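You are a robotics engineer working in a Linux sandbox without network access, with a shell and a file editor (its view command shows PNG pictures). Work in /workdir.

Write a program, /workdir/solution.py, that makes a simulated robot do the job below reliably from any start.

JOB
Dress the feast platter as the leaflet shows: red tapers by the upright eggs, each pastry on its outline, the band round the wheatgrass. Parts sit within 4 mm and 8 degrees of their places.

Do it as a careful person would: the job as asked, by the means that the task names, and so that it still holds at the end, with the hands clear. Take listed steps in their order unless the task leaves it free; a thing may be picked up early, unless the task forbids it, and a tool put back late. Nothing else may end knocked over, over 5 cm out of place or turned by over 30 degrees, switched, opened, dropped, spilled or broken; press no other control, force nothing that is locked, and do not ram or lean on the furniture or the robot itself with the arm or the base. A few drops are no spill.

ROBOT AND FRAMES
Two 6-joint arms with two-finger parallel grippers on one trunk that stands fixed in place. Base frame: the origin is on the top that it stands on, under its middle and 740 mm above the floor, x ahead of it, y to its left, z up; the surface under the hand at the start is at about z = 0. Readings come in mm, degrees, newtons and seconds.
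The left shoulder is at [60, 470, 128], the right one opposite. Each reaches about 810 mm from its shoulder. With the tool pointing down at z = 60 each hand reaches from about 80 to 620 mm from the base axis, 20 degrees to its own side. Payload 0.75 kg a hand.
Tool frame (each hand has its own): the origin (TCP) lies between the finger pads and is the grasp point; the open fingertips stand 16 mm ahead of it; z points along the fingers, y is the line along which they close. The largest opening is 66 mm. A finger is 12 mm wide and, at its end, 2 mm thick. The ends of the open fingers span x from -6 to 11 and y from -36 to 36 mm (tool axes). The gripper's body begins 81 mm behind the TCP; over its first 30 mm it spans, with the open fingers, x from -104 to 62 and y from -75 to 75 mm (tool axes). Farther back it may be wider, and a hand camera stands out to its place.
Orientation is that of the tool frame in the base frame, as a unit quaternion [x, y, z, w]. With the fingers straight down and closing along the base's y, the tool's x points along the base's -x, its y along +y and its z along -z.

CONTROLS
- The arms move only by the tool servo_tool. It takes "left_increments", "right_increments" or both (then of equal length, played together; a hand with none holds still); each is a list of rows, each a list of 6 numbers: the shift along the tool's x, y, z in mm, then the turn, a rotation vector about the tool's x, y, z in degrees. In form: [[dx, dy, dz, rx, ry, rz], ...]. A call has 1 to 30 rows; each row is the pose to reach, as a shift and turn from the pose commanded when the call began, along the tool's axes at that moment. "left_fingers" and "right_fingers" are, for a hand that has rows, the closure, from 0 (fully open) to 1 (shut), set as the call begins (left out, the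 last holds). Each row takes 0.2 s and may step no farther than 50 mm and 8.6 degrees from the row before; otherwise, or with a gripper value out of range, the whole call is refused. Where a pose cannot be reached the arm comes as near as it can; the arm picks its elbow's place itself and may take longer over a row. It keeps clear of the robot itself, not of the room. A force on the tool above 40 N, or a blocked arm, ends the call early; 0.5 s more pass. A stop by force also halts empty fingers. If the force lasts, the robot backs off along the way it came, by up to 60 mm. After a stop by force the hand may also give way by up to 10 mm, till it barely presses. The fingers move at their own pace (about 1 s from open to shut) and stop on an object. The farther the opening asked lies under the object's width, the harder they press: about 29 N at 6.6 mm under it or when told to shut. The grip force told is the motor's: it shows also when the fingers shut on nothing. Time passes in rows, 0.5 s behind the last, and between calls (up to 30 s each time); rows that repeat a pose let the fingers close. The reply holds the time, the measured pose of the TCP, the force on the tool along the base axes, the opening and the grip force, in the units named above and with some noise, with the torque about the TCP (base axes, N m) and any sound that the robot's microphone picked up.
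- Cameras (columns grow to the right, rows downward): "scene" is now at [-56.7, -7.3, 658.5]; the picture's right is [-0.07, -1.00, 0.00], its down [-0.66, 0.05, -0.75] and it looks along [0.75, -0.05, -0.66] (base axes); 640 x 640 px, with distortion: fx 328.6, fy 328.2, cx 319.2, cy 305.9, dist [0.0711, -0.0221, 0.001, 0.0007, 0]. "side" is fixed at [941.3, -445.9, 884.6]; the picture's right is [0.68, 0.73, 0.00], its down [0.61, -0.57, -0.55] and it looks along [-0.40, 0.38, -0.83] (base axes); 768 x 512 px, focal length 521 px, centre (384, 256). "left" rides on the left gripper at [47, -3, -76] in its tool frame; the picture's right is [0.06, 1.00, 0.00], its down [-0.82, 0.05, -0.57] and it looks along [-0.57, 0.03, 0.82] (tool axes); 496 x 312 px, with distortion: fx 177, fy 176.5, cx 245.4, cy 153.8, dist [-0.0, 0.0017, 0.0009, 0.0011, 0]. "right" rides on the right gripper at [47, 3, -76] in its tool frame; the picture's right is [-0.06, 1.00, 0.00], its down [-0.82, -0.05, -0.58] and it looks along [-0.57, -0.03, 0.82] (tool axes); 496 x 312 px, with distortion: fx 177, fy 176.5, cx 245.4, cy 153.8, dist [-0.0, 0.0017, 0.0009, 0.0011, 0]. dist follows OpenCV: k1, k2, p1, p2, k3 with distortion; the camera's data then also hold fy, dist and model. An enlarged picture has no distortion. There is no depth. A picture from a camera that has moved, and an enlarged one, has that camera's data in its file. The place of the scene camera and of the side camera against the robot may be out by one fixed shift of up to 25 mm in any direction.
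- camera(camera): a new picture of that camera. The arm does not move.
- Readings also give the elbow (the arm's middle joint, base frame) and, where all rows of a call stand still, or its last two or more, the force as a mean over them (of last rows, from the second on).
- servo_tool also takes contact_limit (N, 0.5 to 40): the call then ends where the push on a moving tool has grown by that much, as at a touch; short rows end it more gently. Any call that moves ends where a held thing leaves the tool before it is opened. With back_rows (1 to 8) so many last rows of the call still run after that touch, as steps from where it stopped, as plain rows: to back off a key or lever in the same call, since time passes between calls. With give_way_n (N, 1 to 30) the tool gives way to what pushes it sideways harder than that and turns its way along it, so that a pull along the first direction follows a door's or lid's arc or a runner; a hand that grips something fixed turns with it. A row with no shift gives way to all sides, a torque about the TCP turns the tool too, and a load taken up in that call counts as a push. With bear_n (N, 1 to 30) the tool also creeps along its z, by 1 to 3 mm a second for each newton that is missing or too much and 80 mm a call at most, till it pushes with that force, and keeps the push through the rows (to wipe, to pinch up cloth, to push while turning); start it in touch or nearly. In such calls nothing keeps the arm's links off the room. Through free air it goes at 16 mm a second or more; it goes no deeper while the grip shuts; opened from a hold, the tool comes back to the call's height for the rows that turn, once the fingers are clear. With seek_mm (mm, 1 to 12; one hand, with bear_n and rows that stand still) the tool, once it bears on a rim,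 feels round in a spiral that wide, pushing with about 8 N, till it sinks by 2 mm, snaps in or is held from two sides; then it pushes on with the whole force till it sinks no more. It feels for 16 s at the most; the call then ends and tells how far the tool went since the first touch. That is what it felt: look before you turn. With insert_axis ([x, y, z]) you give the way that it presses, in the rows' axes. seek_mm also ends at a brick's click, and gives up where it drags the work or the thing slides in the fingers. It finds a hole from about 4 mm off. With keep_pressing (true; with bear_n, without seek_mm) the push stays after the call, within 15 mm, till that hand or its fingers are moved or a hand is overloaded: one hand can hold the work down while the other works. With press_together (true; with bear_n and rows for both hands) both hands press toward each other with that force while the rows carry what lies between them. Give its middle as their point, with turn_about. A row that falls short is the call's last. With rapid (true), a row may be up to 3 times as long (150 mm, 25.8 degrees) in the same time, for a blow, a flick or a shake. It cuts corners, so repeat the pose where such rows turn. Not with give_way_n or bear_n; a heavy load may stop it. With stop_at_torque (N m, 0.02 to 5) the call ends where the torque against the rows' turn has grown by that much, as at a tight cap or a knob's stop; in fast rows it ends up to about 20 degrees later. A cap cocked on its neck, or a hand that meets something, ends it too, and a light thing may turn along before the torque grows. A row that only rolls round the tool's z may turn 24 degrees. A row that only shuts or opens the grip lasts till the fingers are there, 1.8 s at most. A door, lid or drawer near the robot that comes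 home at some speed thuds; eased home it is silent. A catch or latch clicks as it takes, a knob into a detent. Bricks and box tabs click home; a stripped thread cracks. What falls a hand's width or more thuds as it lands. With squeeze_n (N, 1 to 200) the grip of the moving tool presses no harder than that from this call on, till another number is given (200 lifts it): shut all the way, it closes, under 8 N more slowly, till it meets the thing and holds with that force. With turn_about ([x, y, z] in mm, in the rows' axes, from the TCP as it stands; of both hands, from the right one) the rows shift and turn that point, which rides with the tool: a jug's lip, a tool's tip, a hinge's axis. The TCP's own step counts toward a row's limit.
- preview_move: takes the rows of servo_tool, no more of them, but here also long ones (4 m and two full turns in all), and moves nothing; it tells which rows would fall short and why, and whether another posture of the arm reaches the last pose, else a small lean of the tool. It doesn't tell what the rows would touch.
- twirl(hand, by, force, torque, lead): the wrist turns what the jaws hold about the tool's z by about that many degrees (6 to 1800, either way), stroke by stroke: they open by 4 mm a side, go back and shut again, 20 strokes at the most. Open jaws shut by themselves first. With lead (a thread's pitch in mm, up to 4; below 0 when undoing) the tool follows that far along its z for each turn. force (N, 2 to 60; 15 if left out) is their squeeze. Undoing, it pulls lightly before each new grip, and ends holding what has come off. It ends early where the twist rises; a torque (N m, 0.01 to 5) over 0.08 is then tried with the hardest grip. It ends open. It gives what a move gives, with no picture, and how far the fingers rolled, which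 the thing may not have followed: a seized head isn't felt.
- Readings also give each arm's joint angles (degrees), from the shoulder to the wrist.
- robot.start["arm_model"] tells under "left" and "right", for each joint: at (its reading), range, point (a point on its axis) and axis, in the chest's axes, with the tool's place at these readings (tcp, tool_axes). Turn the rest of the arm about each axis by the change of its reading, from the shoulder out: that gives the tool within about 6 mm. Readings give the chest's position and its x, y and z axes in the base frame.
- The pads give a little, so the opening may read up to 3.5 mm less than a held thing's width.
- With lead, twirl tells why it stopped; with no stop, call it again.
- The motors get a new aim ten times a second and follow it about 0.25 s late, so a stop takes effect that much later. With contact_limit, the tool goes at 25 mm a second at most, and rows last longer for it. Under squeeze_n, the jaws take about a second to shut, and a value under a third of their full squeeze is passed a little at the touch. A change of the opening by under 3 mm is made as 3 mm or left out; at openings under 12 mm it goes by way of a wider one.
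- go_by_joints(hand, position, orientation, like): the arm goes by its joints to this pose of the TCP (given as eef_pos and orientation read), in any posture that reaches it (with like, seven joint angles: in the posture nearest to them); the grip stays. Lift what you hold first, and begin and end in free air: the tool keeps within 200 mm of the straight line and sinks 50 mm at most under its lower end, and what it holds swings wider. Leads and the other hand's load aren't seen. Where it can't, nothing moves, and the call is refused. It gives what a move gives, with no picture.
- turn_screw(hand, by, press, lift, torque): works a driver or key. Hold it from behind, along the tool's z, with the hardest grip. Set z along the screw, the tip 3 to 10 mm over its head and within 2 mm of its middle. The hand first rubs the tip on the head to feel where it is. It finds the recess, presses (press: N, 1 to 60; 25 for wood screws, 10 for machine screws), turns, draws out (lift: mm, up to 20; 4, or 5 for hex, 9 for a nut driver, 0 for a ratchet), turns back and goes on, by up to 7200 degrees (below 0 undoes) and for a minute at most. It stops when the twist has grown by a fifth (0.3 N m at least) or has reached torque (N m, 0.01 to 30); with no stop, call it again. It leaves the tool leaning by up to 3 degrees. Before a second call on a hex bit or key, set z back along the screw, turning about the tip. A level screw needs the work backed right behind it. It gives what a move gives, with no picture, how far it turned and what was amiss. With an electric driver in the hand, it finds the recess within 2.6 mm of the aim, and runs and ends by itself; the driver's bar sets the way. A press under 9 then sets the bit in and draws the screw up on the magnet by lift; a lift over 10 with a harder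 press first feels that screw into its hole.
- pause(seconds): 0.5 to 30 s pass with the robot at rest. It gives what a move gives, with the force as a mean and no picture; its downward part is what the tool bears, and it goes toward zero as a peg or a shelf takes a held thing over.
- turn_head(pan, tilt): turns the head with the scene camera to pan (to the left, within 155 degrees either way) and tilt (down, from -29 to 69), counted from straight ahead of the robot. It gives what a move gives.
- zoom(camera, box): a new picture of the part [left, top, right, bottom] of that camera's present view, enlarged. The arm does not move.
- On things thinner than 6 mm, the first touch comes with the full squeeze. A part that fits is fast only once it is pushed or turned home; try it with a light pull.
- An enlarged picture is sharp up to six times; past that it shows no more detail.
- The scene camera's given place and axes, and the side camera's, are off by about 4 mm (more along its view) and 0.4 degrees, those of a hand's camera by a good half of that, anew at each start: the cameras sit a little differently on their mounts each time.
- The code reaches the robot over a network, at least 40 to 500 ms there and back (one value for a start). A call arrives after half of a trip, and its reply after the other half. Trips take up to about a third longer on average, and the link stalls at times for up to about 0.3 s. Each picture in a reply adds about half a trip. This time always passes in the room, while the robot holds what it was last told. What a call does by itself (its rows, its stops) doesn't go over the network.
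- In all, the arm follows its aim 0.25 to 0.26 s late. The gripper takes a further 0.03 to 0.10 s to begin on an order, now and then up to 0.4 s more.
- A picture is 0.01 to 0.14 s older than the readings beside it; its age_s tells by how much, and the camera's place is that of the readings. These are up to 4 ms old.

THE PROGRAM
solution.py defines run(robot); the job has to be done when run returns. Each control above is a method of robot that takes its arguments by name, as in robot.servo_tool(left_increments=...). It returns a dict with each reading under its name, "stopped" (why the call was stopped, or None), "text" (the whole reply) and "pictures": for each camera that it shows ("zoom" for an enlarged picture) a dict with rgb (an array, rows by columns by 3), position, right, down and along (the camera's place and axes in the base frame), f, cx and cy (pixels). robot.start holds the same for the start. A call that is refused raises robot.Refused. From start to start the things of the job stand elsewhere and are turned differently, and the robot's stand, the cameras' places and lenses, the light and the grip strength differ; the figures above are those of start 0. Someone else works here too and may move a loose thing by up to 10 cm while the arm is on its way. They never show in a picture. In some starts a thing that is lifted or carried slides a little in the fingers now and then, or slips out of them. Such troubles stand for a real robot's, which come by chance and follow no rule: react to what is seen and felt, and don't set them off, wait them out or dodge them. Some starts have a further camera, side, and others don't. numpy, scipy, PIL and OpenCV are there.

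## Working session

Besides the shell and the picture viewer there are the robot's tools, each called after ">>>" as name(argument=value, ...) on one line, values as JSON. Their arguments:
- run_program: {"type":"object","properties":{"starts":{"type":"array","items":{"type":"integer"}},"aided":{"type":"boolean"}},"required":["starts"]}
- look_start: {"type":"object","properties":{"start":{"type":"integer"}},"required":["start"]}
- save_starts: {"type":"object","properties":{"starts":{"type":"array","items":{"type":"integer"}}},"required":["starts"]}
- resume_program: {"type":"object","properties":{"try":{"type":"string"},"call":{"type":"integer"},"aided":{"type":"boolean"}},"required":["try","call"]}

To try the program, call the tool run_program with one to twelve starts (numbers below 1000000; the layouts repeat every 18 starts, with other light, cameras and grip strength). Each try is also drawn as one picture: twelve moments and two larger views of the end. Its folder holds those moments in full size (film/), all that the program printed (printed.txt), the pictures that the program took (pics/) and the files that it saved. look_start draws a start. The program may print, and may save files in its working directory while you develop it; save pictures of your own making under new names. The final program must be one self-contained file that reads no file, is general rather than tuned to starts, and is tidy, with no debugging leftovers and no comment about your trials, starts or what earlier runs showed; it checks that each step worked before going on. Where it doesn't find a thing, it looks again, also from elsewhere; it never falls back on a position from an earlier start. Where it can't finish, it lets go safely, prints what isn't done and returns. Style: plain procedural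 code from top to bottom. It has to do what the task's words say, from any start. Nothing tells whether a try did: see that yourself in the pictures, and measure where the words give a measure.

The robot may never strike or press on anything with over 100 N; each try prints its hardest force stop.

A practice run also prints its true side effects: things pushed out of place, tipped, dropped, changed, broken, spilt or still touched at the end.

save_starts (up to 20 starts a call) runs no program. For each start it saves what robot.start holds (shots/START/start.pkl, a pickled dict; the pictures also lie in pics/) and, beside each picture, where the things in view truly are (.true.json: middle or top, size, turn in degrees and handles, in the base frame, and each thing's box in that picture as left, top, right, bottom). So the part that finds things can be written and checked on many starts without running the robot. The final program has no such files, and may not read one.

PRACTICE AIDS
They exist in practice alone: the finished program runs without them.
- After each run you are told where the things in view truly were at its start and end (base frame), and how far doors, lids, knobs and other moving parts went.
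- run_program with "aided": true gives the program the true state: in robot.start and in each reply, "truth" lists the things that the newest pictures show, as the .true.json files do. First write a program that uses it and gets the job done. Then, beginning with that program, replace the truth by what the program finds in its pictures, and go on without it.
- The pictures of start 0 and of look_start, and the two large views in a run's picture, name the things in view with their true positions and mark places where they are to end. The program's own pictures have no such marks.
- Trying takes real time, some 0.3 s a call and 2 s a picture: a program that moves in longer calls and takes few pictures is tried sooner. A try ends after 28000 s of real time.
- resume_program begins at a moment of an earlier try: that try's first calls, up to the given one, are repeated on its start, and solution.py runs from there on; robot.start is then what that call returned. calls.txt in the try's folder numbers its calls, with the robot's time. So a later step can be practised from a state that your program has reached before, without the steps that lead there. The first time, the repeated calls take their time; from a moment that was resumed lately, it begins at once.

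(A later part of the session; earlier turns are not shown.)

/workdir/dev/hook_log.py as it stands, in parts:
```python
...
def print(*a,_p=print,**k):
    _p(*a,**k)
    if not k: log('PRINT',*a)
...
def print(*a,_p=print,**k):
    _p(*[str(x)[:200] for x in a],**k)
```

```bash
cd /workdir && cat src/p2_see.py
```

```text
# ---------------------------------------------------------------- pictures

def given_pose(picture):
    axes = np.array([picture["right"], picture["down"], picture["along"]], float).T
    return frame(picture["position"], Rotation.from_matrix(axes).as_matrix())


def camera_pose(camera):
    return WORLD["scene"] if camera == "scene" else tool(camera) @ ARM[camera]["mount"]


def project(view, points):
    local = apply(inv(view["pose"]), points)
    return local[..., :2] / np.maximum(local[..., 2:], 1) * view["f"] + view["centre"]


def rays(view, pixels):
    local = (np.asarray(pixels, float) - view["centre"]) / view["f"]
    return unit(np.concatenate([local, np.ones(local.shape[:-1] + (1,))], -1) @ view["pose"][:3, :3].T)


def at_height(view, pixels, height):
    """The points at that height which the pixels show."""
    ray, eye = rays(view, pixels), view["pose"][:3, 3]
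    return eye + ray * (height - eye[2]) / np.minimum(ray[..., 2:], -1e-3)


def sample(image, pixels):
    """Interpolated values at the pixels, not-a-number outside the picture."""
    flat = pixels.reshape(-1, 2).astype(np.float32) - 0.5
    grid = np.pad(flat, ((0, 1000 - len(flat) % 1000), (0, 0))).reshape(-1, 1000, 2)
    values = cv2.remap(image, grid[..., 0], grid[..., 1], cv2.INTER_LINEAR, borderValue=(np.nan,) * 4)
    return values.reshape((-1,) + image.shape[2:])[:len(flat)].reshape(pixels.shape[:-1] + image.shape[2:])


def look(robot, camera, points=None):
    """An enlarged picture that takes in the given points, or the whole view."""
    lens = LENS[camera]
    size = np.array(lens["rgb"].shape[1::-1], float)
    middle, share = size / 2, 1.0
    if points is not None:
        local = apply(inv(camera_pose(camera)), points)
        flat = np.clip(local[:, :2] / np.maximum(local[:, 2:], 10), -1.6, 1.6)
        k1, k2 = np.asarray(lens.get("dist", (0, 0)))[:2]
        square = np.sum(flat ** 2, 1, keepdims=True)
        pixels = np.clip(flat * (1 + k1 * square + k2 * square ** 2) * lens["f"] + [lens["cx"], lens["cy"]], 0, size)
        share = np.clip(np.max(np.ptp(pixels, axis=0) / size), 1 / 6, 1)
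        middle = np.clip((pixels.min(0) + pixels.max(0)) / 2, share * size / 2, size - share * size / 2)
    window = np.r_[middle - share * size / 2, middle + share * size / 2].round().astype(int).tolist()
    return as_view(camera, robot.zoom(camera=camera, box=window)["pictures"]["zoom"])


def as_view(camera, picture):
    view = dict(camera=camera, image=picture["rgb"].astype(np.float32) * LENS[camera]["gain"], f=picture["f"],
                centre=np.array([picture["cx"], picture["cy"]]), pose=WORLD["scene"], arms=arm_bodies(camera))
    if camera != "scene":
        view["q"] = link_angles(camera, given_pose(picture) @ inv(ARM[camera]["given_mount"]))
        view["tool"] = tool_at(camera, view["q"])
        view["pose"] = view["tool"] @ ARM[camera]["mount"]
    return view


def around(centre, radius, low=0.0, high=0.0):
    """Points that span an upright cylinder, to aim a picture at."""
    return np.vstack([circle(radius, low, 12), circle(radius, high, 12)]) + [centre[0], centre[1], 0]


def top_view(view, centre, half, height, scale):
    """The picture laid flat at a height: columns run along x, rows along y."""
    ticks = np.arange(-half, half + scale / 2, scale)
    x, y = np.meshgrid(centre[0] + ticks, centre[1] + ticks)
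    return sample(view["image"], project(view, np.stack([x, y, np.full(x.shape, height)], -1)))


def edge_points(corners, spacing):
    """Points along a closed anticlockwise outline, and its outward normals there."""
    points, normals = [], []
    for a, b in zip(corners, np.roll(corners, -1, 0)):
        count = max(1, int(norm(b - a) / spacing))
        points += [a + (b - a) * (k + 0.5) / count for k in range(count)]
        normals += [unit(np.r_[b[1] - a[1], a[0] - b[0], np.zeros(len(a) - 2)])] * count
    return np.array(points), np.array(normals)


def peak_offset(score, offsets):
    """Where each row of scores peaks, between the samples, and how high."""
    k = np.argmax(score[:, 1:-1], 1) + 1
    before, top, after = (score[np.arange(len(k)), k + n] for n in (-1, 0, 1))
    nudge = np.clip(0.5 * (before - after) / np.minimum(before - 2 * top + after, -1e-6), -1, 1)
    return offsets[k] + nudge * (offsets[1] - offsets[0]), top, k


# ---------------------------------------------------------------- the platter

FLOOR = 5.0
DIAMOND_MARK = np.array([[86.2, 0, 0], [122, -21.8, 0], [157.8, 0, 0], [122, 21.8, 0]])
MOON_MARK = np.array([[105.6 + 39 * np.cos(a), 37.3 * np.sin(a), 0] for a in np.radians(np.arange(-90, 91, 7.5))])
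MARKS = ([apply(turn("z", a), DIAMOND_MARK) for a in range(30, 360, 60)]
         + [apply(turn("z", a), MOON_MARK) for a in range(0, 360, 120)])
MARK_POINTS, MARK_NORMALS = (np.vstack(part) for part in zip(*[edge_points(mark, 2.5) for mark in MARKS]))


def warmth(colours):
    """Nought on white and grey, high on copper."""
    return (colours[..., 0] - colours[..., 2]) / (colours[..., 0] + colours[..., 2] + 10)


def mark_edges(view, platter, reach):
    """Find the white outlines' edges near where they are expected."""
    points, normals = apply(platter, MARK_POINTS), MARK_NORMALS @ platter[:3, :3].T
    pixels = project(view, points)
    along = unit(project(view, points + np.cross([0, 0, 0.5], normals)) - pixels)
    across = along[:, ::-1] * [1, -1]
    across *= np.sign(np.sum(across * (project(view, points + 0.5 * normals) - pixels), 1))[:, None]
    offsets = np.arange(-reach - 3, reach + 3.01, 0.5)
    colours = np.nan_to_num(sample(view["image"], pixels[:, None] + across[:, None] * offsets[:, None]))
    warm, lit = warmth(colours), colours[..., 0] > 45
    step = warm[:, 12:] - warm[:, :-12]
    fitting = (warm[:, :-12] < 0.2) & (step > 0.09) & lit[:, :-12] & lit[:, 12:]
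    drop = colours[:, 5:-7, 2] - colours[:, 7:-5, 2]
    found, strength, k = peak_offset(drop * cv2.dilate(np.uint8(fitting), np.ones((1, 3))), offsets[6:-6])
    good = (strength > 12) & fitting[np.arange(len(k)), k]
    glare = colours[np.arange(len(k)), k + 12, 2] / (colours[np.arange(len(k)), k, 2] + 1)
    return good, pixels + across * found[:, None], across, np.clip(glare, 0, 1.2)


def fit_marks(view, platter, spread, reaches):
    """Adjust the platter's pose to one picture; returns it, its information and the edges that agree."""
    start, bias = platter, np.zeros(3)
    prior = np.diag(1 / np.r_[spread, 0.3, 0.3, 1.0] ** 2)
    for reach in reaches:
        good, found, across, glare = mark_edges(view, platter, reach)
        if good.sum() < 12:
            return start, prior[:6, :6], 0
        for _ in range(3):
            def misfit(change):
                wider, blur, shine = bias + change[6:]
                pixels = project(view, apply(platter @ from_row(change[:6]), MARK_POINTS + wider * MARK_NORMALS))
                return (np.sum((pixels - found) * across, 1) + blur + shine * glare)[good]
            error, slope = jacobian(misfit, 9)
            weight = 1 / (0.3 * (1 + (4 * error / reach) ** 2)) ** 2
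            information = slope.T @ (slope * weight[:, None]) + prior
            gone = np.r_[to_row(inv(start) @ platter), bias]
            change = -np.linalg.solve(information, slope.T @ (weight * error) + prior @ gone)
            platter, bias = platter @ from_row(change[:6]), bias + change[6:]
    return platter, inv(inv(information)[:6, :6]), int(np.sum(np.abs(error) < 0.8))


def search_platter(view, centre, half, yaws):
    """The platter's rough pose, by matching its pattern over a wide area."""
    image = np.nan_to_num(top_view(view, centre, half + 180, FLOOR, 3))
    lit, warm = np.float32(image[..., 0] > 45), np.clip(warmth(image), 0.03, 0.55)
    weight = cv2.GaussianBlur(lit, (0, 0), 9) + 1e-3
    flat = lit * (cv2.GaussianBlur(warm * lit, (0, 0), 9) / weight - warm)
    flat /= np.sqrt(cv2.GaussianBlur(flat ** 2, (0, 0), 9) / weight) + 0.05
    best = (-np.inf, None)
    for yaw in yaws:
        pattern = np.zeros((121, 121), np.float32)
        cv2.circle(pattern, (60, 60), 59, 0.4, -1)
        cv2.circle(pattern, (60, 60), 55, -0.4, -1)
        for mark in MARKS:
            cv2.fillPoly(pattern, [np.int32((apply(turn("z", yaw), mark)[:, :2] / 3 + 60) * 16)], 1.0, shift=4)
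        _, score, _, at = cv2.minMaxLoc(cv2.matchTemplate(flat, pattern, cv2.TM_CCORR))
        if score > best[0]:
            best = (score, shift(*(np.asarray(centre[:2]) - half + 3 * np.array(at)), FLOOR) @ turn("z", yaw))
    return best[1]


def balance(camera, view, platter):
    """Set the camera's colour gains so that the outlines come out an even white."""
    colours = sample(view["image"], project(view, apply(platter, MARK_POINTS - 5 * MARK_NORMALS)))
    colours = colours[(warmth(colours) < 0.25) & (colours[:, 0] > 60)]
    LENS[camera]["gain"] = LENS[camera]["gain"] * np.float32(200 / np.median(colours, 0))


def level_world(robot):
    """Find the platter and correct the scene camera's pose so that the platter lies level on the table."""
    centre = np.array([510.0, 0])
    for half in (180, 300):
        view = look(robot, "scene", around(centre, half + 150))
        platter = search_platter(view, centre, half, range(-60, 60, 3))
        view = look(robot, "scene", around(platter[:3, 3], 185))
        platter, _, count = fit_marks(view, platter, [10, 10, 20, 1, 1, 3], (16, 10, 6, 3))
        if count > 150:
            break
    else:
        raise Trouble("the platter was not found")
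    balance("scene", view, platter)
    view = look(robot, "scene", around(platter[:3, 3], 170))
    platter = fit_marks(view, platter, [10, 10, 20, 1, 1, 3], (4, 2, 2))[0]
    level = shift(*platter[:2, 3], FLOOR) @ turn("z", heading(platter[:3, 0]))
    WORLD.update(scene=level @ inv(platter) @ WORLD["scene"], platter=level)
```

```bash
cd /workdir && head -c 5000 runs/025_start377/log.txt; echo; cut -c1-150 runs/025_start377/calls.txt | head -80; cat mont.py
```

```text
   7/  3   11s platter [525.  -50.4] off [-0.  -7.4  0. ]
  15/ 11   11s survey missing {} | 
  78/ 41  174s PRINT Trouble: the left arm could not be calibrated
  88/ 49  176s survey missing {} | 
 151/ 79  326s PRINT Trouble: the left arm could not be calibrated
 161/ 87  329s survey missing {} | 
 224/117  479s PRINT Trouble: the left arm could not be calibrated
 226/117  481s PRINT Not done: nothing was put on the platter.
 226/117  481s END wall 480 {'servo_tool': 324, 'go_by_joints': 6, 'zoom': 94}

1 4.1 s servo_tool
2 8.8 s servo_tool
3 9.8 s go_by_joints
4 10.7 s go_by_joints
5 10.9 s zoom
6 11.4 s zoom
7 11.7 s zoom
8 12.1 s zoom
9 12.5 s zoom
10 13.0 s zoom
11 13.4 s zoom
12 14.6 s zoom
13 15.5 s zoom
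14 19.6 s zoom
15 23.0 s zoom
16 31.8 s servo_tool
17 32.0 s zoom
18 36.5 s servo_tool
19 36.7 s zoom
20 39.3 s servo_tool
21 39.5 s zoom
22 45.6 s servo_tool
23 45.8 s zoom
24 49.9 s servo_tool
25 50.1 s zoom
26 54.1 s servo_tool
27 54.3 s zoom
28 59.4 s servo_tool
29 59.6 s zoom
30 63.1 s servo_tool
31 63.3 s zoom
32 66.8 s servo_tool
33 67.0 s zoom
34 73.9 s servo_tool
35 75.7 s servo_tool
36 75.9 s zoom
37 80.8 s servo_tool
38 81.0 s zoom
39 85.5 s servo_tool
40 85.7 s zoom
41 88.2 s servo_tool
42 88.4 s zoom
43 94.6 s servo_tool
44 94.8 s zoom
45 98.9 s servo_tool
46 99.2 s zoom
47 103.1 s servo_tool
48 103.3 s zoom
49 108.4 s servo_tool
50 108.6 s zoom
51 112.1 s servo_tool
52 112.3 s zoom
53 115.8 s servo_tool
54 116.0 s zoom
55 123.0 s servo_tool
56 124.7 s servo_tool
57 125.0 s zoom
58 129.9 s servo_tool
59 130.2 s zoom
60 134.6 s servo_tool
61 134.9 s zoom
62 137.3 s servo_tool
63 137.6 s zoom
64 143.7 s servo_tool
65 143.9 s zoom
66 148.0 s servo_tool
67 148.2 s zoom
68 152.2 s servo_tool
69 152.4 s zoom
70 157.5 s servo_tool
71 157.7 s zoom
72 161.2 s servo_tool
73 161.4 s zoom
74 164.9 s servo_tool
75 165.1 s zoom
76 172.0 s servo_tool
77 173.9 s servo_tool
78 174.1 s zoom
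79 175.2 s go_by_joints
80 176.2 s go_by_joints
import sys, cv2, numpy as np
def mont(files, out, cols=2, scale=1.0, label=True):
    ims=[]
    for f in files:
        im=cv2.imread(f) if isinstance(f,str) else f
        if scale!=1: im=cv2.resize(im,None,fx=scale,fy=scale,interpolation=cv2.INTER_AREA if scale<1 else cv2.INTER_CUBIC)
        if label and isinstance(f,str):
            im=im.copy(); cv2.putText(im,f.split('/')[-1][:-4],(4,14),0,0.45,(0,255,0),1)
        ims.append(im)
    H=max(i.shape[0] for i in ims); W=max(i.shape[1] for i in ims)
    rows=(len(ims)+cols-1)//cols
    o=np.zeros((rows*H,cols*W,3),np.uint8)
    for k,im in enumerate(ims):
        o[k//cols*H:k//cols*H+im.shape[0],k%cols*W:k%cols*W+im.shape[1]]=im
    cv2.imwrite(out,o)
if __name__=='__main__':
    mont(sys.argv[4:],sys.argv[1],int(sys.argv[2]),float(sys.argv[3]))
```

```bash
cd /workdir/runs/025_start377/pics && ls *_zoom.png | tr '\n' ' '; cat 018_zoom.json; cd /workdir; python3 mont.py /tmp/m.png 3 1.0 runs/025_start377/pics/0{18,21,23,26,29,31,34,37,39}_zoom.png
```

```text
006_zoom.png 007_zoom.png 008_zoom.png 009_zoom.png 010_zoom.png 011_zoom.png 012_zoom.png 013_zoom.png 015_zoom.png 016_zoom.png 018_zoom.png 021_zoom.png 023_zoom.png 026_zoom.png 029_zoom.png 031_zoom.png 034_zoom.png 037_zoom.png 039_zoom.png 042_zoom.png 046_zoom.png 049_zoom.png 051_zoom.png 054_zoom.png 057_zoom.png 059_zoom.png 062_zoom.png 064_zoom.png 067_zoom.png 070_zoom.png 074_zoom.png 077_zoom.png 079_zoom.png 082_zoom.png 084_zoom.png 087_zoom.png 089_zoom.png 092_zoom.png 094_zoom.png 096_zoom.png 100_zoom.png 103_zoom.png 104_zoom.png 105_zoom.png 106_zoom.png 107_zoom.png 108_zoom.png 109_zoom.png 110_zoom.png 113_zoom.png 115_zoom.png 117_zoom.png 120_zoom.png 122_zoom.png 124_zoom.png 127_zoom.png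 129_zoom.png 131_zoom.png 135_zoom.png 137_zoom.png 139_zoom.png 142_zoom.png 144_zoom.png 146_zoom.png 149_zoom.png 151_zoom.png 153_zoom.png 155_zoom.png 159_zoom.png 161_zoom.png 163_zoom.png 165_zoom.png 168_zoom.png 170_zoom.png 172_zoom.png 174_zoom.png 177_zoom.png 179_zoom.png 182_zoom.png 185_zoom.png 186_zoom.png 187_zoom.png 188_zoom.png 190_zoom.png 191_zoom.png 192_zoom.png 193_zoom.png 195_zoom.png 197_zoom.png 199_zoom.png 202_zoom.png 204_zoom.png 206_zoom.png 208_zoom.png 210_zoom.png 213_zoom.png 216_zoom.png 218_zoom.png 220_zoom.png 223_zoom.png 225_zoom.png 227_zoom.png 229_zoom.png 231_zoom.png 234_zoom.png 236_zoom.png 239_zoom.png 241_zoom.png 244_zoom.png 246_zoom.png 248_zoom.png 250_zoom.png 252_zoom.png 254_zoom.png 257_zoom.png 259_zoom.png 262_zoom.png {"position": [-52.8, -8.1, 666.0], "right": [-0.0759, -0.9971, 0.0], "down": [-0.607, 0.0462, -0.7933], "along": [0.7911, -0.0602, -0.6088], "f": 1355.6, "cx": 849.8, "cy": 46.9, "age_s": 0.046}
```

View /tmp/m.png

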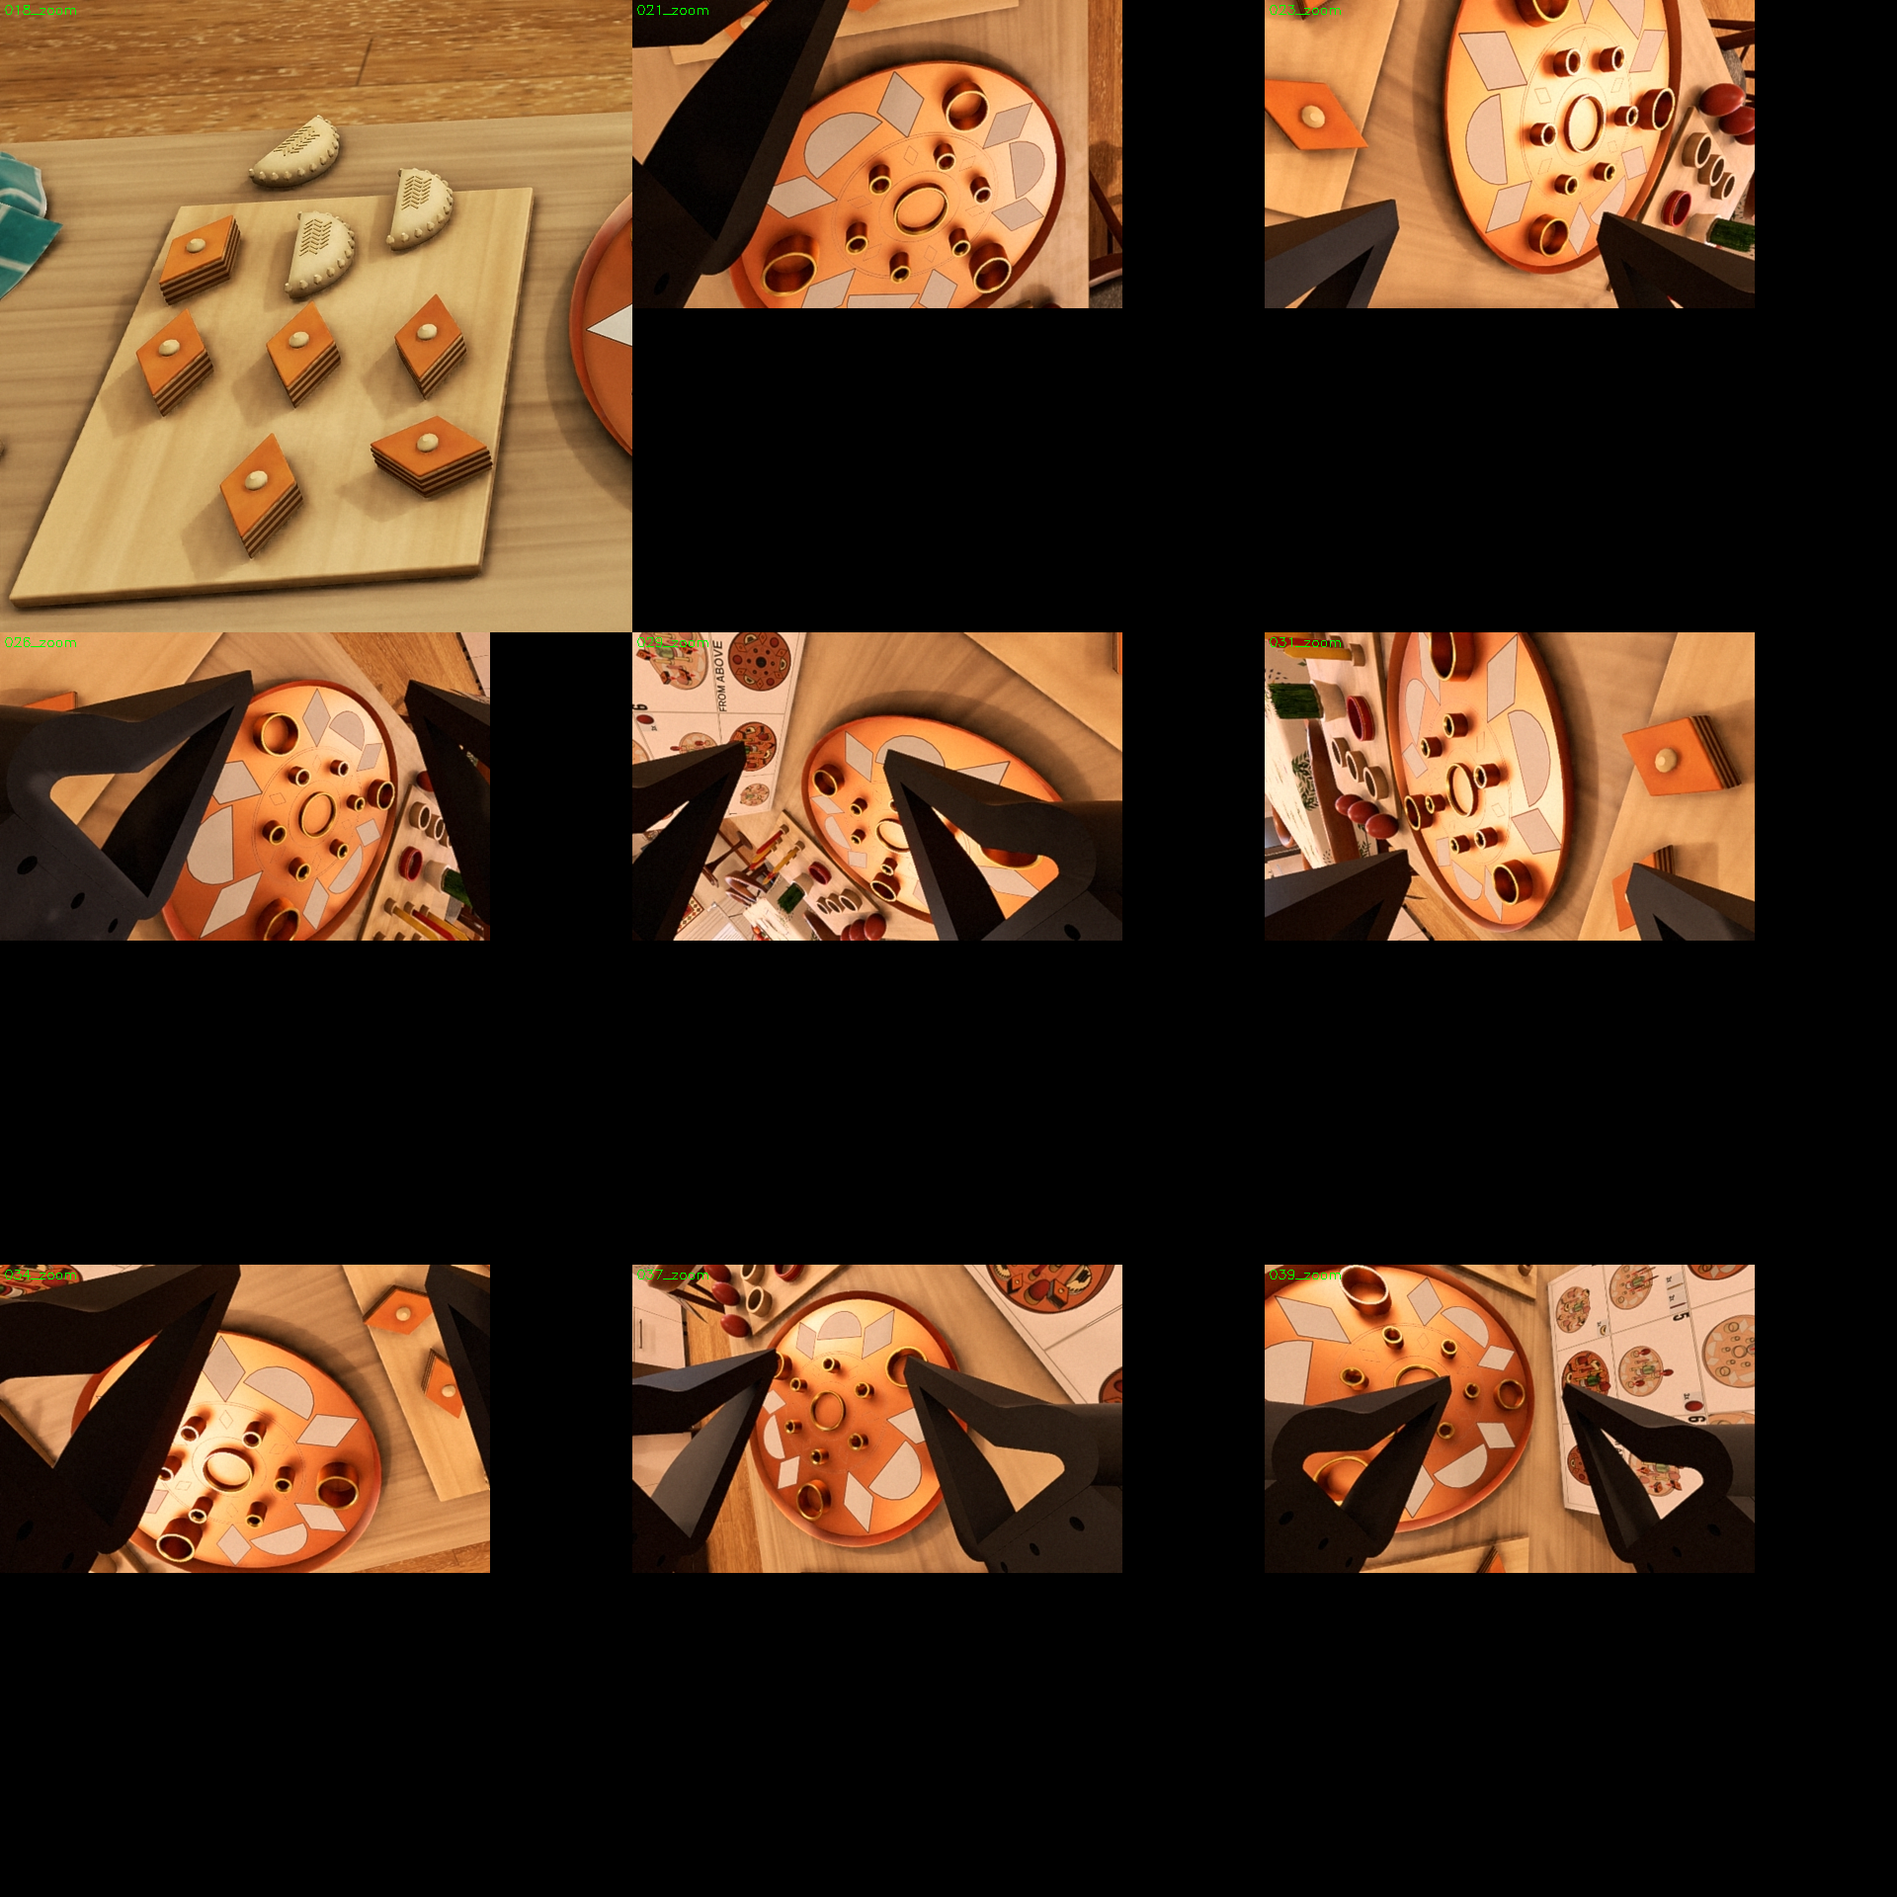

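```bash
cd /workdir && python3 -c "
import cv2, numpy as np
im=cv2.imread('runs/025_start377/pics/021_zoom.png')[...,::-1].astype(float)
for p in [(210,148),(272,100),(400,170),(170,198)]:
    c=im[p[1]-2:p[1]+3,p[0]-2:p[0]+3].mean((0,1)); print(c.round(), (c[0]-c[2])/(c[0]+c[2]+10))
"
cat dev/lib.py; cat dev/hook_log.py; cat src/p1_base.py | sed -n 1,400p | grep -n "def " ; ls shots | tr '\n' ' '
```

```text
[204. 161. 126.] 0.2282352941176471
[206. 163. 129.] 0.22433371958285053
[218. 173. 139.] 0.21462777535916414
[203. 160. 125.] 0.23229696181581744
import sys,pickle,time,glob,json,os; sys.path[:0]=['/workdir/dev','/workdir']
import numpy as np
SRC=''.join(open(f).read() for f in sorted(glob.glob('/workdir/src/p*.py')))
exec(compile(SRC,'SRC','exec'))
open('/tmp/SRC.py','w').write(SRC)
from base import unpack
from mont import mont
np.set_printoptions(precision=1,suppress=True,linewidth=190)
class R: pass
DATA={0:'006_start0',1:'006_start1',**{s:'009_start%d'%s for s in (3,5,6,7,8,9,11,13,15,17)}}
def view_of(v):
    v=dict(v); v['image']=cv2.imdecode(v['png'],1).astype(np.float32)*v['gain']
    if 'arms' not in v: v['arms']=[FINGER_FACES@inv(v['tool']@np.diag([1,k,1,1])@shift(y=33)) for k in (1,-1)] if 'tool' in v else []
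    return v
def refloor(views=()):
    for k,v in dict(mirages=[],abandoned=[],doubt=0,home=WORLD['platter']).items(): WORLD.setdefault(k,v)
    if WORLD.get('boards'): WORLD.setdefault('edge',min(b[0,3] for b in WORLD['boards'])+230)
    D=shift(z=FLOOR-WORLD['platter'][2,3])
    if D[2,3]==0: return
    WORLD['platter']=D@WORLD['platter']; WORLD['scene']=D@WORLD['scene']
    for h in HANDS: ARM[h]['base']=D@ARM[h]['base']
    for t in WORLD.get('things',[]):
        if on_platter(t['pose']): t['pose']=D@t['pose']
    for v in list(views)+[t['view'] for t in WORLD.get('things',[]) if 'view' in t]:
        v['pose']=D@v['pose']; v['arms']=[p@inv(D) for p in v['arms']]
        if 'tool' in v: v['tool']=D@v['tool']
def load(s):
    d=pickle.load(open('/workdir/runs/%s/data.pkl'%DATA[s],'rb'))
    for k,st in (('ARM',ARM),('WORLD',WORLD),('LENS',LENS)): st.clear(); st.update(d[k])
    d['scene']=[view_of(v) for v in d['scene']]; d['hand']=[(n,c,view_of(v)) for n,c,v in d['hand']]
    refloor(d['scene']+[x[2] for x in d['hand']])
    return d
def bgr(v,k=1): 
    im=np.uint8(np.clip(np.nan_to_num(v['image'] if isinstance(v,dict) else v),0,255))[...,::-1].copy()
    return im if k==1 else cv2.resize(im,None,fx=k,fy=k,interpolation=cv2.INTER_CUBIC)
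def dots(im,px,k=1,col=(0,255,0),r=1):
    for p in np.asarray(px).reshape(-1,2):
        if np.all(np.abs(p)<5000): cv2.circle(im,tuple(np.int32((p*k-.5)*16)),int(r*16),col,-1,cv2.LINE_AA,4)
    return im
def show(v,things,centre,half=45,size=300,edges=None):
    c=np.array(centre,float); sc=v['f']/norm(c-v['pose'][:3,3]); k=size/(2*half*sc); p0=project(v,c)-half*sc
    im=cv2.warpAffine(bgr(v),np.array([[k,0,(.5-p0[0])*k-.5],[0,k,(.5-p0[1])*k-.5]]),(size,size),flags=cv2.INTER_CUBIC)
    for t in things:
        for p in KINDS[t['kind']]['parts'] or [part(KINDS[t['kind']]['body'],None,40)]: dots(im,outline(v,t['pose'],p,p['count'])[1]-p0,k,(255,255,0),.9)
    if edges: dots(im,edges['pixels'][edges['strength']>.3]-p0,k,(0,255,0),.7)
    return im
def inview(v,c,m=20):
    p=project(v,np.array(c,float)); return np.all(p>m) and np.all(p<np.array(v['image'].shape[1::-1])-m) and apply(inv(v['pose']),c)[2]>30
def log(*a): pass
def furnish(d):
    global look
    keep=look; seq=iter([d['scene'][4],d['scene'][2],d['scene'][3]]*3); look=lambda *a,**k: next(seq)
    WORLD.update(fixed=[],things=[]); find_furniture(None); look=keep
    for h in HANDS: ARM[h]['held']=None
NAME={'wheatgrass pot':'pot','red band':'band','feast egg':'egg','saffron pakhlava':'pakhlava','red taper':'red taper','yellow taper':'yellow taper'}
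def replay(path):
    """restore the state of a recorded call; look() then serves its views"""
    global look
    r=pickle.load(open(path,'rb')); d=pickle.loads(r['state'])
    ARM.clear(); ARM.update(d['ARM']); WORLD.clear(); WORLD.update(d['WORLD'])
    for t in WORLD['things']:
        if 'view' in t: t['view']=view_of(t['view'])
    for h in HANDS:
        if ARM[h]['held'] is not None: ARM[h]['held']=WORLD['things'][ARM[h]['held']]
    r['args']=[WORLD['things'][a[1]] if isinstance(a,tuple) else a for a in d['args']]; r['off']=d['off']
    r['views']=[view_of(v) for v in r['views']]; refloor(r['views'])
    def look(robot,camera,points=None):
        c=[v for v in r['views'] if v['camera']==camera]
        if points is None or len(c)==1: return c[0]
        m=np.mean(points,0); return min(c,key=lambda v:norm(project(v,m)-np.array(v['image'].shape[1::-1])/2))
    return r
def truth_of(r,thing):
    c=[t for t in r['truth'] or [] if NAME.get(t['name'])==thing['kind']]; m=middle_of(thing['kind'],thing['pose'])
    return min(c,key=lambda t:norm(np.array(t['centre'])+r['off']-m)) if c else None
def table_edge(): return WORLD['edge']
def first(run,n,what='survey'):
    fs=sorted(glob.glob('/workdir/runs/%s/rec*_%s.pkl'%(run,what))); return [x for x in fs if int(x.split('rec')[1][:4])>=n][0]

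import pickle,time,functools,traceback
np.set_printoptions(precision=1,suppress=True,linewidth=200)
_S=dict(calls=0,pics=0,truth=None,off=np.zeros(3),force=0,t=0)
_NAME={'wheatgrass pot':'pot','red band':'band','feast egg':'egg','saffron pakhlava':'pakhlava','red taper':'red taper','yellow taper':'yellow taper','copper feast platter':'platter'}
_W={}; _T0=time.time(); _MOVES=[]
_LOG=open('log.txt','w')
def log(*a): print('%4d/%3d %4.0fs'%(_S['calls'],_S['pics'],_S['t']),*a,file=_LOG,flush=True)
class _Robot:
    def __init__(s,r): s.r=r; s.start=r.start; s.Refused=r.Refused
    def __getattr__(s,n):
        def f(**k):
            if n=='servo_tool' and _S.get('dump'): pass
            t0=time.time(); rep=getattr(s.r,n)(**k); _W[n]=_W.get(n,0)+time.time()-t0; _S['calls']+=1; _S['pics']+=n=='zoom'
            if rep.get('truth'): _S['truth']=rep['truth']
            if 'time' in rep: _S['t']=rep['time']; _S['rep']={a:b for a,b in rep.items() if a not in('pictures','truth')}
            if rep.get('stopped'): log('STOPPED',rep['stopped'])
            _S['text']=rep.get('text','')
            if n=='servo_tool' and ('short' in _S['text'] or 'reach' in _S['text']): log('TEXT',_S['text'][:300])
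            if 'heard' in rep.get('text','') or 'sound' in rep.get('text',''): log('SOUND',[l for l in rep['text'].split('\n') if 'heard' in l or 'sound' in l])
            return rep
        return f
def _true(thing):
    if not _S['truth']: return ''
    c=[t for t in _S['truth'] if _NAME.get(t['name'],t['name'])==thing['kind']]
    m=middle_of(thing['kind'],thing['pose'])
    if not c: return ''
    t=min(c,key=lambda t:norm(np.array(t['centre'])+_S['off']-m)); e=m-np.array(t['centre'])-_S['off']
    return ' err %s tilt %.0f/%s'%(e,angle_between(thing['pose'][:3,2],[0,0,1]),t.get('tilt')) if norm(e)<40 else ''
def _wrap(name,after=None,before=None):
    f=globals()[name]
    def g(*a,**k):
        pre=before(*a,**k) if before else None
        r=f(*a,**k)
        if after: after(r,pre,*a,**k)
        return r
    globals()[name]=g
def _lv(r,pre,robot):
    if robot.start.get('truth'): _S['off']=np.r_[WORLD['platter'][:2,3]-robot.start['truth'][0]['centre'][:2],0]
    log('platter',WORLD['platter'][:2,3],'off',_S['off'])
_wrap('level_world',_lv)
_wrap('calibrate',lambda r,p,robot,h:log('calibrated',h,ARM[h]['offsets']))
def _lean(T): return angle_between(T[:3,2],[0,0,-1])
_wrap('plan_move',lambda r,p,h,t,g:log(' plan',t['kind'],t['pose'][:3,3],'None' if r is None else 'lean %.0f %.0f open %s %s final %d'%(_lean(r['take']),_lean(r['put']),r['opening'],r['release'],any(r['goal'] is x for x in g)),'' if r is None else r['goal'][:3,3]))
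_wrap('inspect',lambda r,p,robot,h,t:log(' inspect change',to_row(inv(p)@t['pose']),_true(t)),lambda robot,h,t:t['pose'])
def _fh(r,p,robot,h,m):
    t=ARM[h]['held']; d=t['in_hand']@inv(p)
    log('  held','SLID' if r else '',_S.pop('seen',''),'gap %.1f'%ARM[h]['gap'],'moved',middle_of(t['kind'],t['in_hand'])-middle_of(t['kind'],p),to_row(d)[3:],_true(t))
_wrap('has_slid',_fh,lambda robot,h,m:(_S.pop('seen',0),ARM[h]['held']['in_hand'])[1])
_wrap('sight_held',lambda x,p,*a:_S.update(seen=_S.get('seen','')+' %s%.2f/%.1f'%(x['view']['camera'][0],x['agreement'],x['visible'])))
_wrap('fingers',lambda r,p,robot,g,*a,**k:log('  fingers',{h:(round(float(g[h]),1),ARM[h]['gap'],_S['rep'][h+'_finger_force']) for h in g}))
_wrap('settle',lambda r,p,robot,h,*a,**k:log('  settle',r,'n',_S['calls']-p,'F',np.array(_S['rep'][h+'_contact_force'])),lambda *a,**k:_S['calls'])
def _lo(r,p,robot,h,goal,height,exp):
    t=ARM[h]['held']; log('  lower',height,r,t['pose'][:3,3]-goal[:3,3]-[0,0,height],'%.1f deg'%misplacement(t['kind'],t['pose'],goal)[1])
_wrap('lower',_lo)
def _fp(r,p,robot,*a):
    d=to_row(inv(p)@WORLD['platter'])[[0,1,5]]
    if norm(d)>0.5: log('  platter moved',d)
_wrap('find_platter',_fp,lambda *a:WORLD['platter'])
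def _st(r,p,robot,a,g):
    log(' stroke %.0f got %.1f centre'%(a,r),WORLD['platter'][:2,3]-p[:2,3],[(round(heading(apply(p@g[h],PAD)-p[:3,3])%360),round(_lean(g[h]))) for h in HANDS])
_wrap('stroke',_st,lambda *a:WORLD['platter'])
def _sv(r,p,robot,*a):
    out=[]
    for t in WORLD['things']:
        if on_platter(t['pose']) and t['kind'] in SLOTS:
            d,a=min(misplacement(t['kind'],t['pose'],WORLD['platter']@s) for s in SLOTS[t['kind']]); out.append('%s %.1f/%.0f'%(t['kind'][:3],d,a))
    log('survey missing',{k:missing(k) for k in LOOSE if missing(k)},'|',' '.join(out))
    _snap()
_wrap('survey',_sv)
def _snap():
    def bare(t): return {k:v for k,v in t.items() if k not in('view','edges')}
    pickle.dump(dict(ARM={h:dict(ARM[h],held=None) for h in HANDS},WORLD=dict(WORLD,things=[bare(t) for t in WORLD['things']]),LENS={k:dict(v,rgb=np.zeros(v['rgb'].shape[:2]+(0,))) for k,v in LENS.items()},off=_S['off']),open('state%04d.pkl'%_S['calls'],'wb'))
_wrap('advance',None,lambda robot,k:log('ADVANCE',k,'doubt %.1f'%WORLD['doubt']))
_wrap('twist',None,lambda robot,h,t,m:log(' TWIST %.0f'%wrap(heading(m['path'][-1][:3,1])-heading(m['take'][:3,1])),(m['path'][-1]@inv(m['take'])@t['pose']-t['pose'])[:3,3],'G',(inv(t['pose'])@m['take'])[:3,1],apply(inv(t['pose'])@m['take'],PAD),t['kind'],t['pose'][:3,3],'yaw %.0f tilt %.0f'%(heading(t['pose'][:3,0]),angle_between(t['pose'][:3,2],[0,0,1])),'axis %.0f lean %.0f open %.0f'%(heading(m['take'][:3,1]),_lean(m['take']),m['opening'])))
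_wrap('admit',lambda r,p,s:r and _S['calls']>150 and log(' admit',s['kind'],s['pose'][:3,3],'yaw %.0f tilt %.0f a %.2f'%(heading(s['pose'][:3,0]),angle_between(s['pose'][:3,2],[0,0,1]),s['agreement'])))
_wrap('look_around',None,lambda robot,k:log('LOOK AROUND',k))
def print(*a,_p=print,**k):
    _p(*a,**k)
    if not k: log('PRINT',*a)
def _pl(r,p,robot,poses,**k):
    for h in poses: _MOVES.append((_S['calls'],h,_S.get('in','')=='settle',len(poses[h]),*p[h],link_angles(h,ARM[h]['sent']),ARM[h]['q'],ARM[h]['lag'].copy(),ARM[h]['held'] is not None))
_wrap('send',_pl,lambda robot,poses,**k:{h:(link_angles(h,ARM[h]['sent']),ARM[h]['q']) for h in poses})
_wrap('settle',lambda *a,**k:_S.update({'in':''}),lambda *a,**k:_S.update({'in':'settle'}))
_wrap('route',lambda r,p,h,g,o,b,load:load is not None and log('  route','None' if r is None else '%d rows top %.0f'%(len(r),max(tool_at(h,q)[2,3] for q in r))))
def _pack(v):
    v=dict(v); g=LENS[v['camera']]['gain']; v['gain']=g; v['png']=cv2.imencode('.png',np.uint8(np.clip(np.round(v.pop('image')/g),0,255)),[cv2.IMWRITE_PNG_COMPRESSION,1])[1]; return v
_VIEWS=[]
_wrap('look',lambda r,p,*a,**k:_VIEWS.append(r))
def _record(name):
    f=globals()[name]
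    def g(robot,*a,**k):
        def bare(t): return {k:(_pack(v) if k=='view' else v) for k,v in t.items() if k!='edges' and (k!='view' or any(t is x for x in a))}
        idx=lambda t:None if t is None else [i for i,x in enumerate(WORLD['things']) if x is t][0]
        d=pickle.dumps(dict(ARM={h:dict(ARM[h],held=idx(ARM[h]['held'])) for h in HANDS},WORLD=dict(WORLD,things=[bare(t) for t in WORLD['things']]),args=[('thing',idx(x)) if isinstance(x,dict) else x for x in a],off=_S['off']))
        n=len(_VIEWS); c=_S['calls']
        try: return f(robot,*a,**k)
        finally:
            pickle.dump(dict(state=d,views=[_pack(v) for v in _VIEWS[n:]],truth=_S['truth'],name=name),open('rec%04d_%s.pkl'%(c,name),'wb'))
            if name!='find_platter': _VIEWS.clear()
    globals()[name]=g
for _n in ('has_slid','inspect','survey','find_platter'): _record(_n)
_run=run
def run(robot):
    try: _run(_Robot(robot))
    except Exception: log(traceback.format_exc()); raise
    finally: log('END wall %.0f'%(time.time()-_T0),{k:round(v) for k,v in _W.items()}); pickle.dump(_MOVES,open('moves.pkl','wb')); pickle.dump(_S['truth'],open('truth.pkl','wb'))
def print(*a,_p=print,**k):
    _p(*[str(x)[:200] for x in a],**k)
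27:def frame(position=(0, 0, 0), rotation=np.eye(3)):
34:def turn(axis, angle):
45:def shift(x=0.0, y=0.0, z=0.0):
49:def to_row(pose):
53:def from_row(row):
57:def apply(pose, points):
61:def unit(vectors):
65:def wrap(angle, period=360):
69:def heading(vector):
73:def angle_between(a, b):
77:def circle(radius, height, count):
82:def jacobian(function, count, step=1e-3):
87:def pointing_down(position, yaw=0.0, lean=0.0, azimuth=0.0):
103:def links(hand, q):
112:def link_angles(hand, pose):
126:def tool_at(hand, q):
131:def joints_for(hand, pose):
135:def joint_margin(hand, q):
141:def allowed(q):
146:def tool(hand):
156:def reading_pose(reply, hand):
160:def note(reply):
167:def lag_terms(hand, q, way):
181:def learn_lag(hand, aim, way):
193:def anchor(robot, hand):
202:def commands(hand, path):
215:def send(robot, poses, **options):
239:def drive(robot, paths, free=True, **options):
249:def line(hand, start, end, pace, spin=5.0):
256:def settle(robot, hand, pose, point=(0, 0, 0), sideways=0.8, upright=1.3, tries=5):
263:        def misfit(change):
284:def closure(gap):
288:def fingers(robot, gaps, squeeze=None, rows=5):
0 1 10 11 12 13 14 15 16 17 2 3 4 5 6 7 8 9 
```

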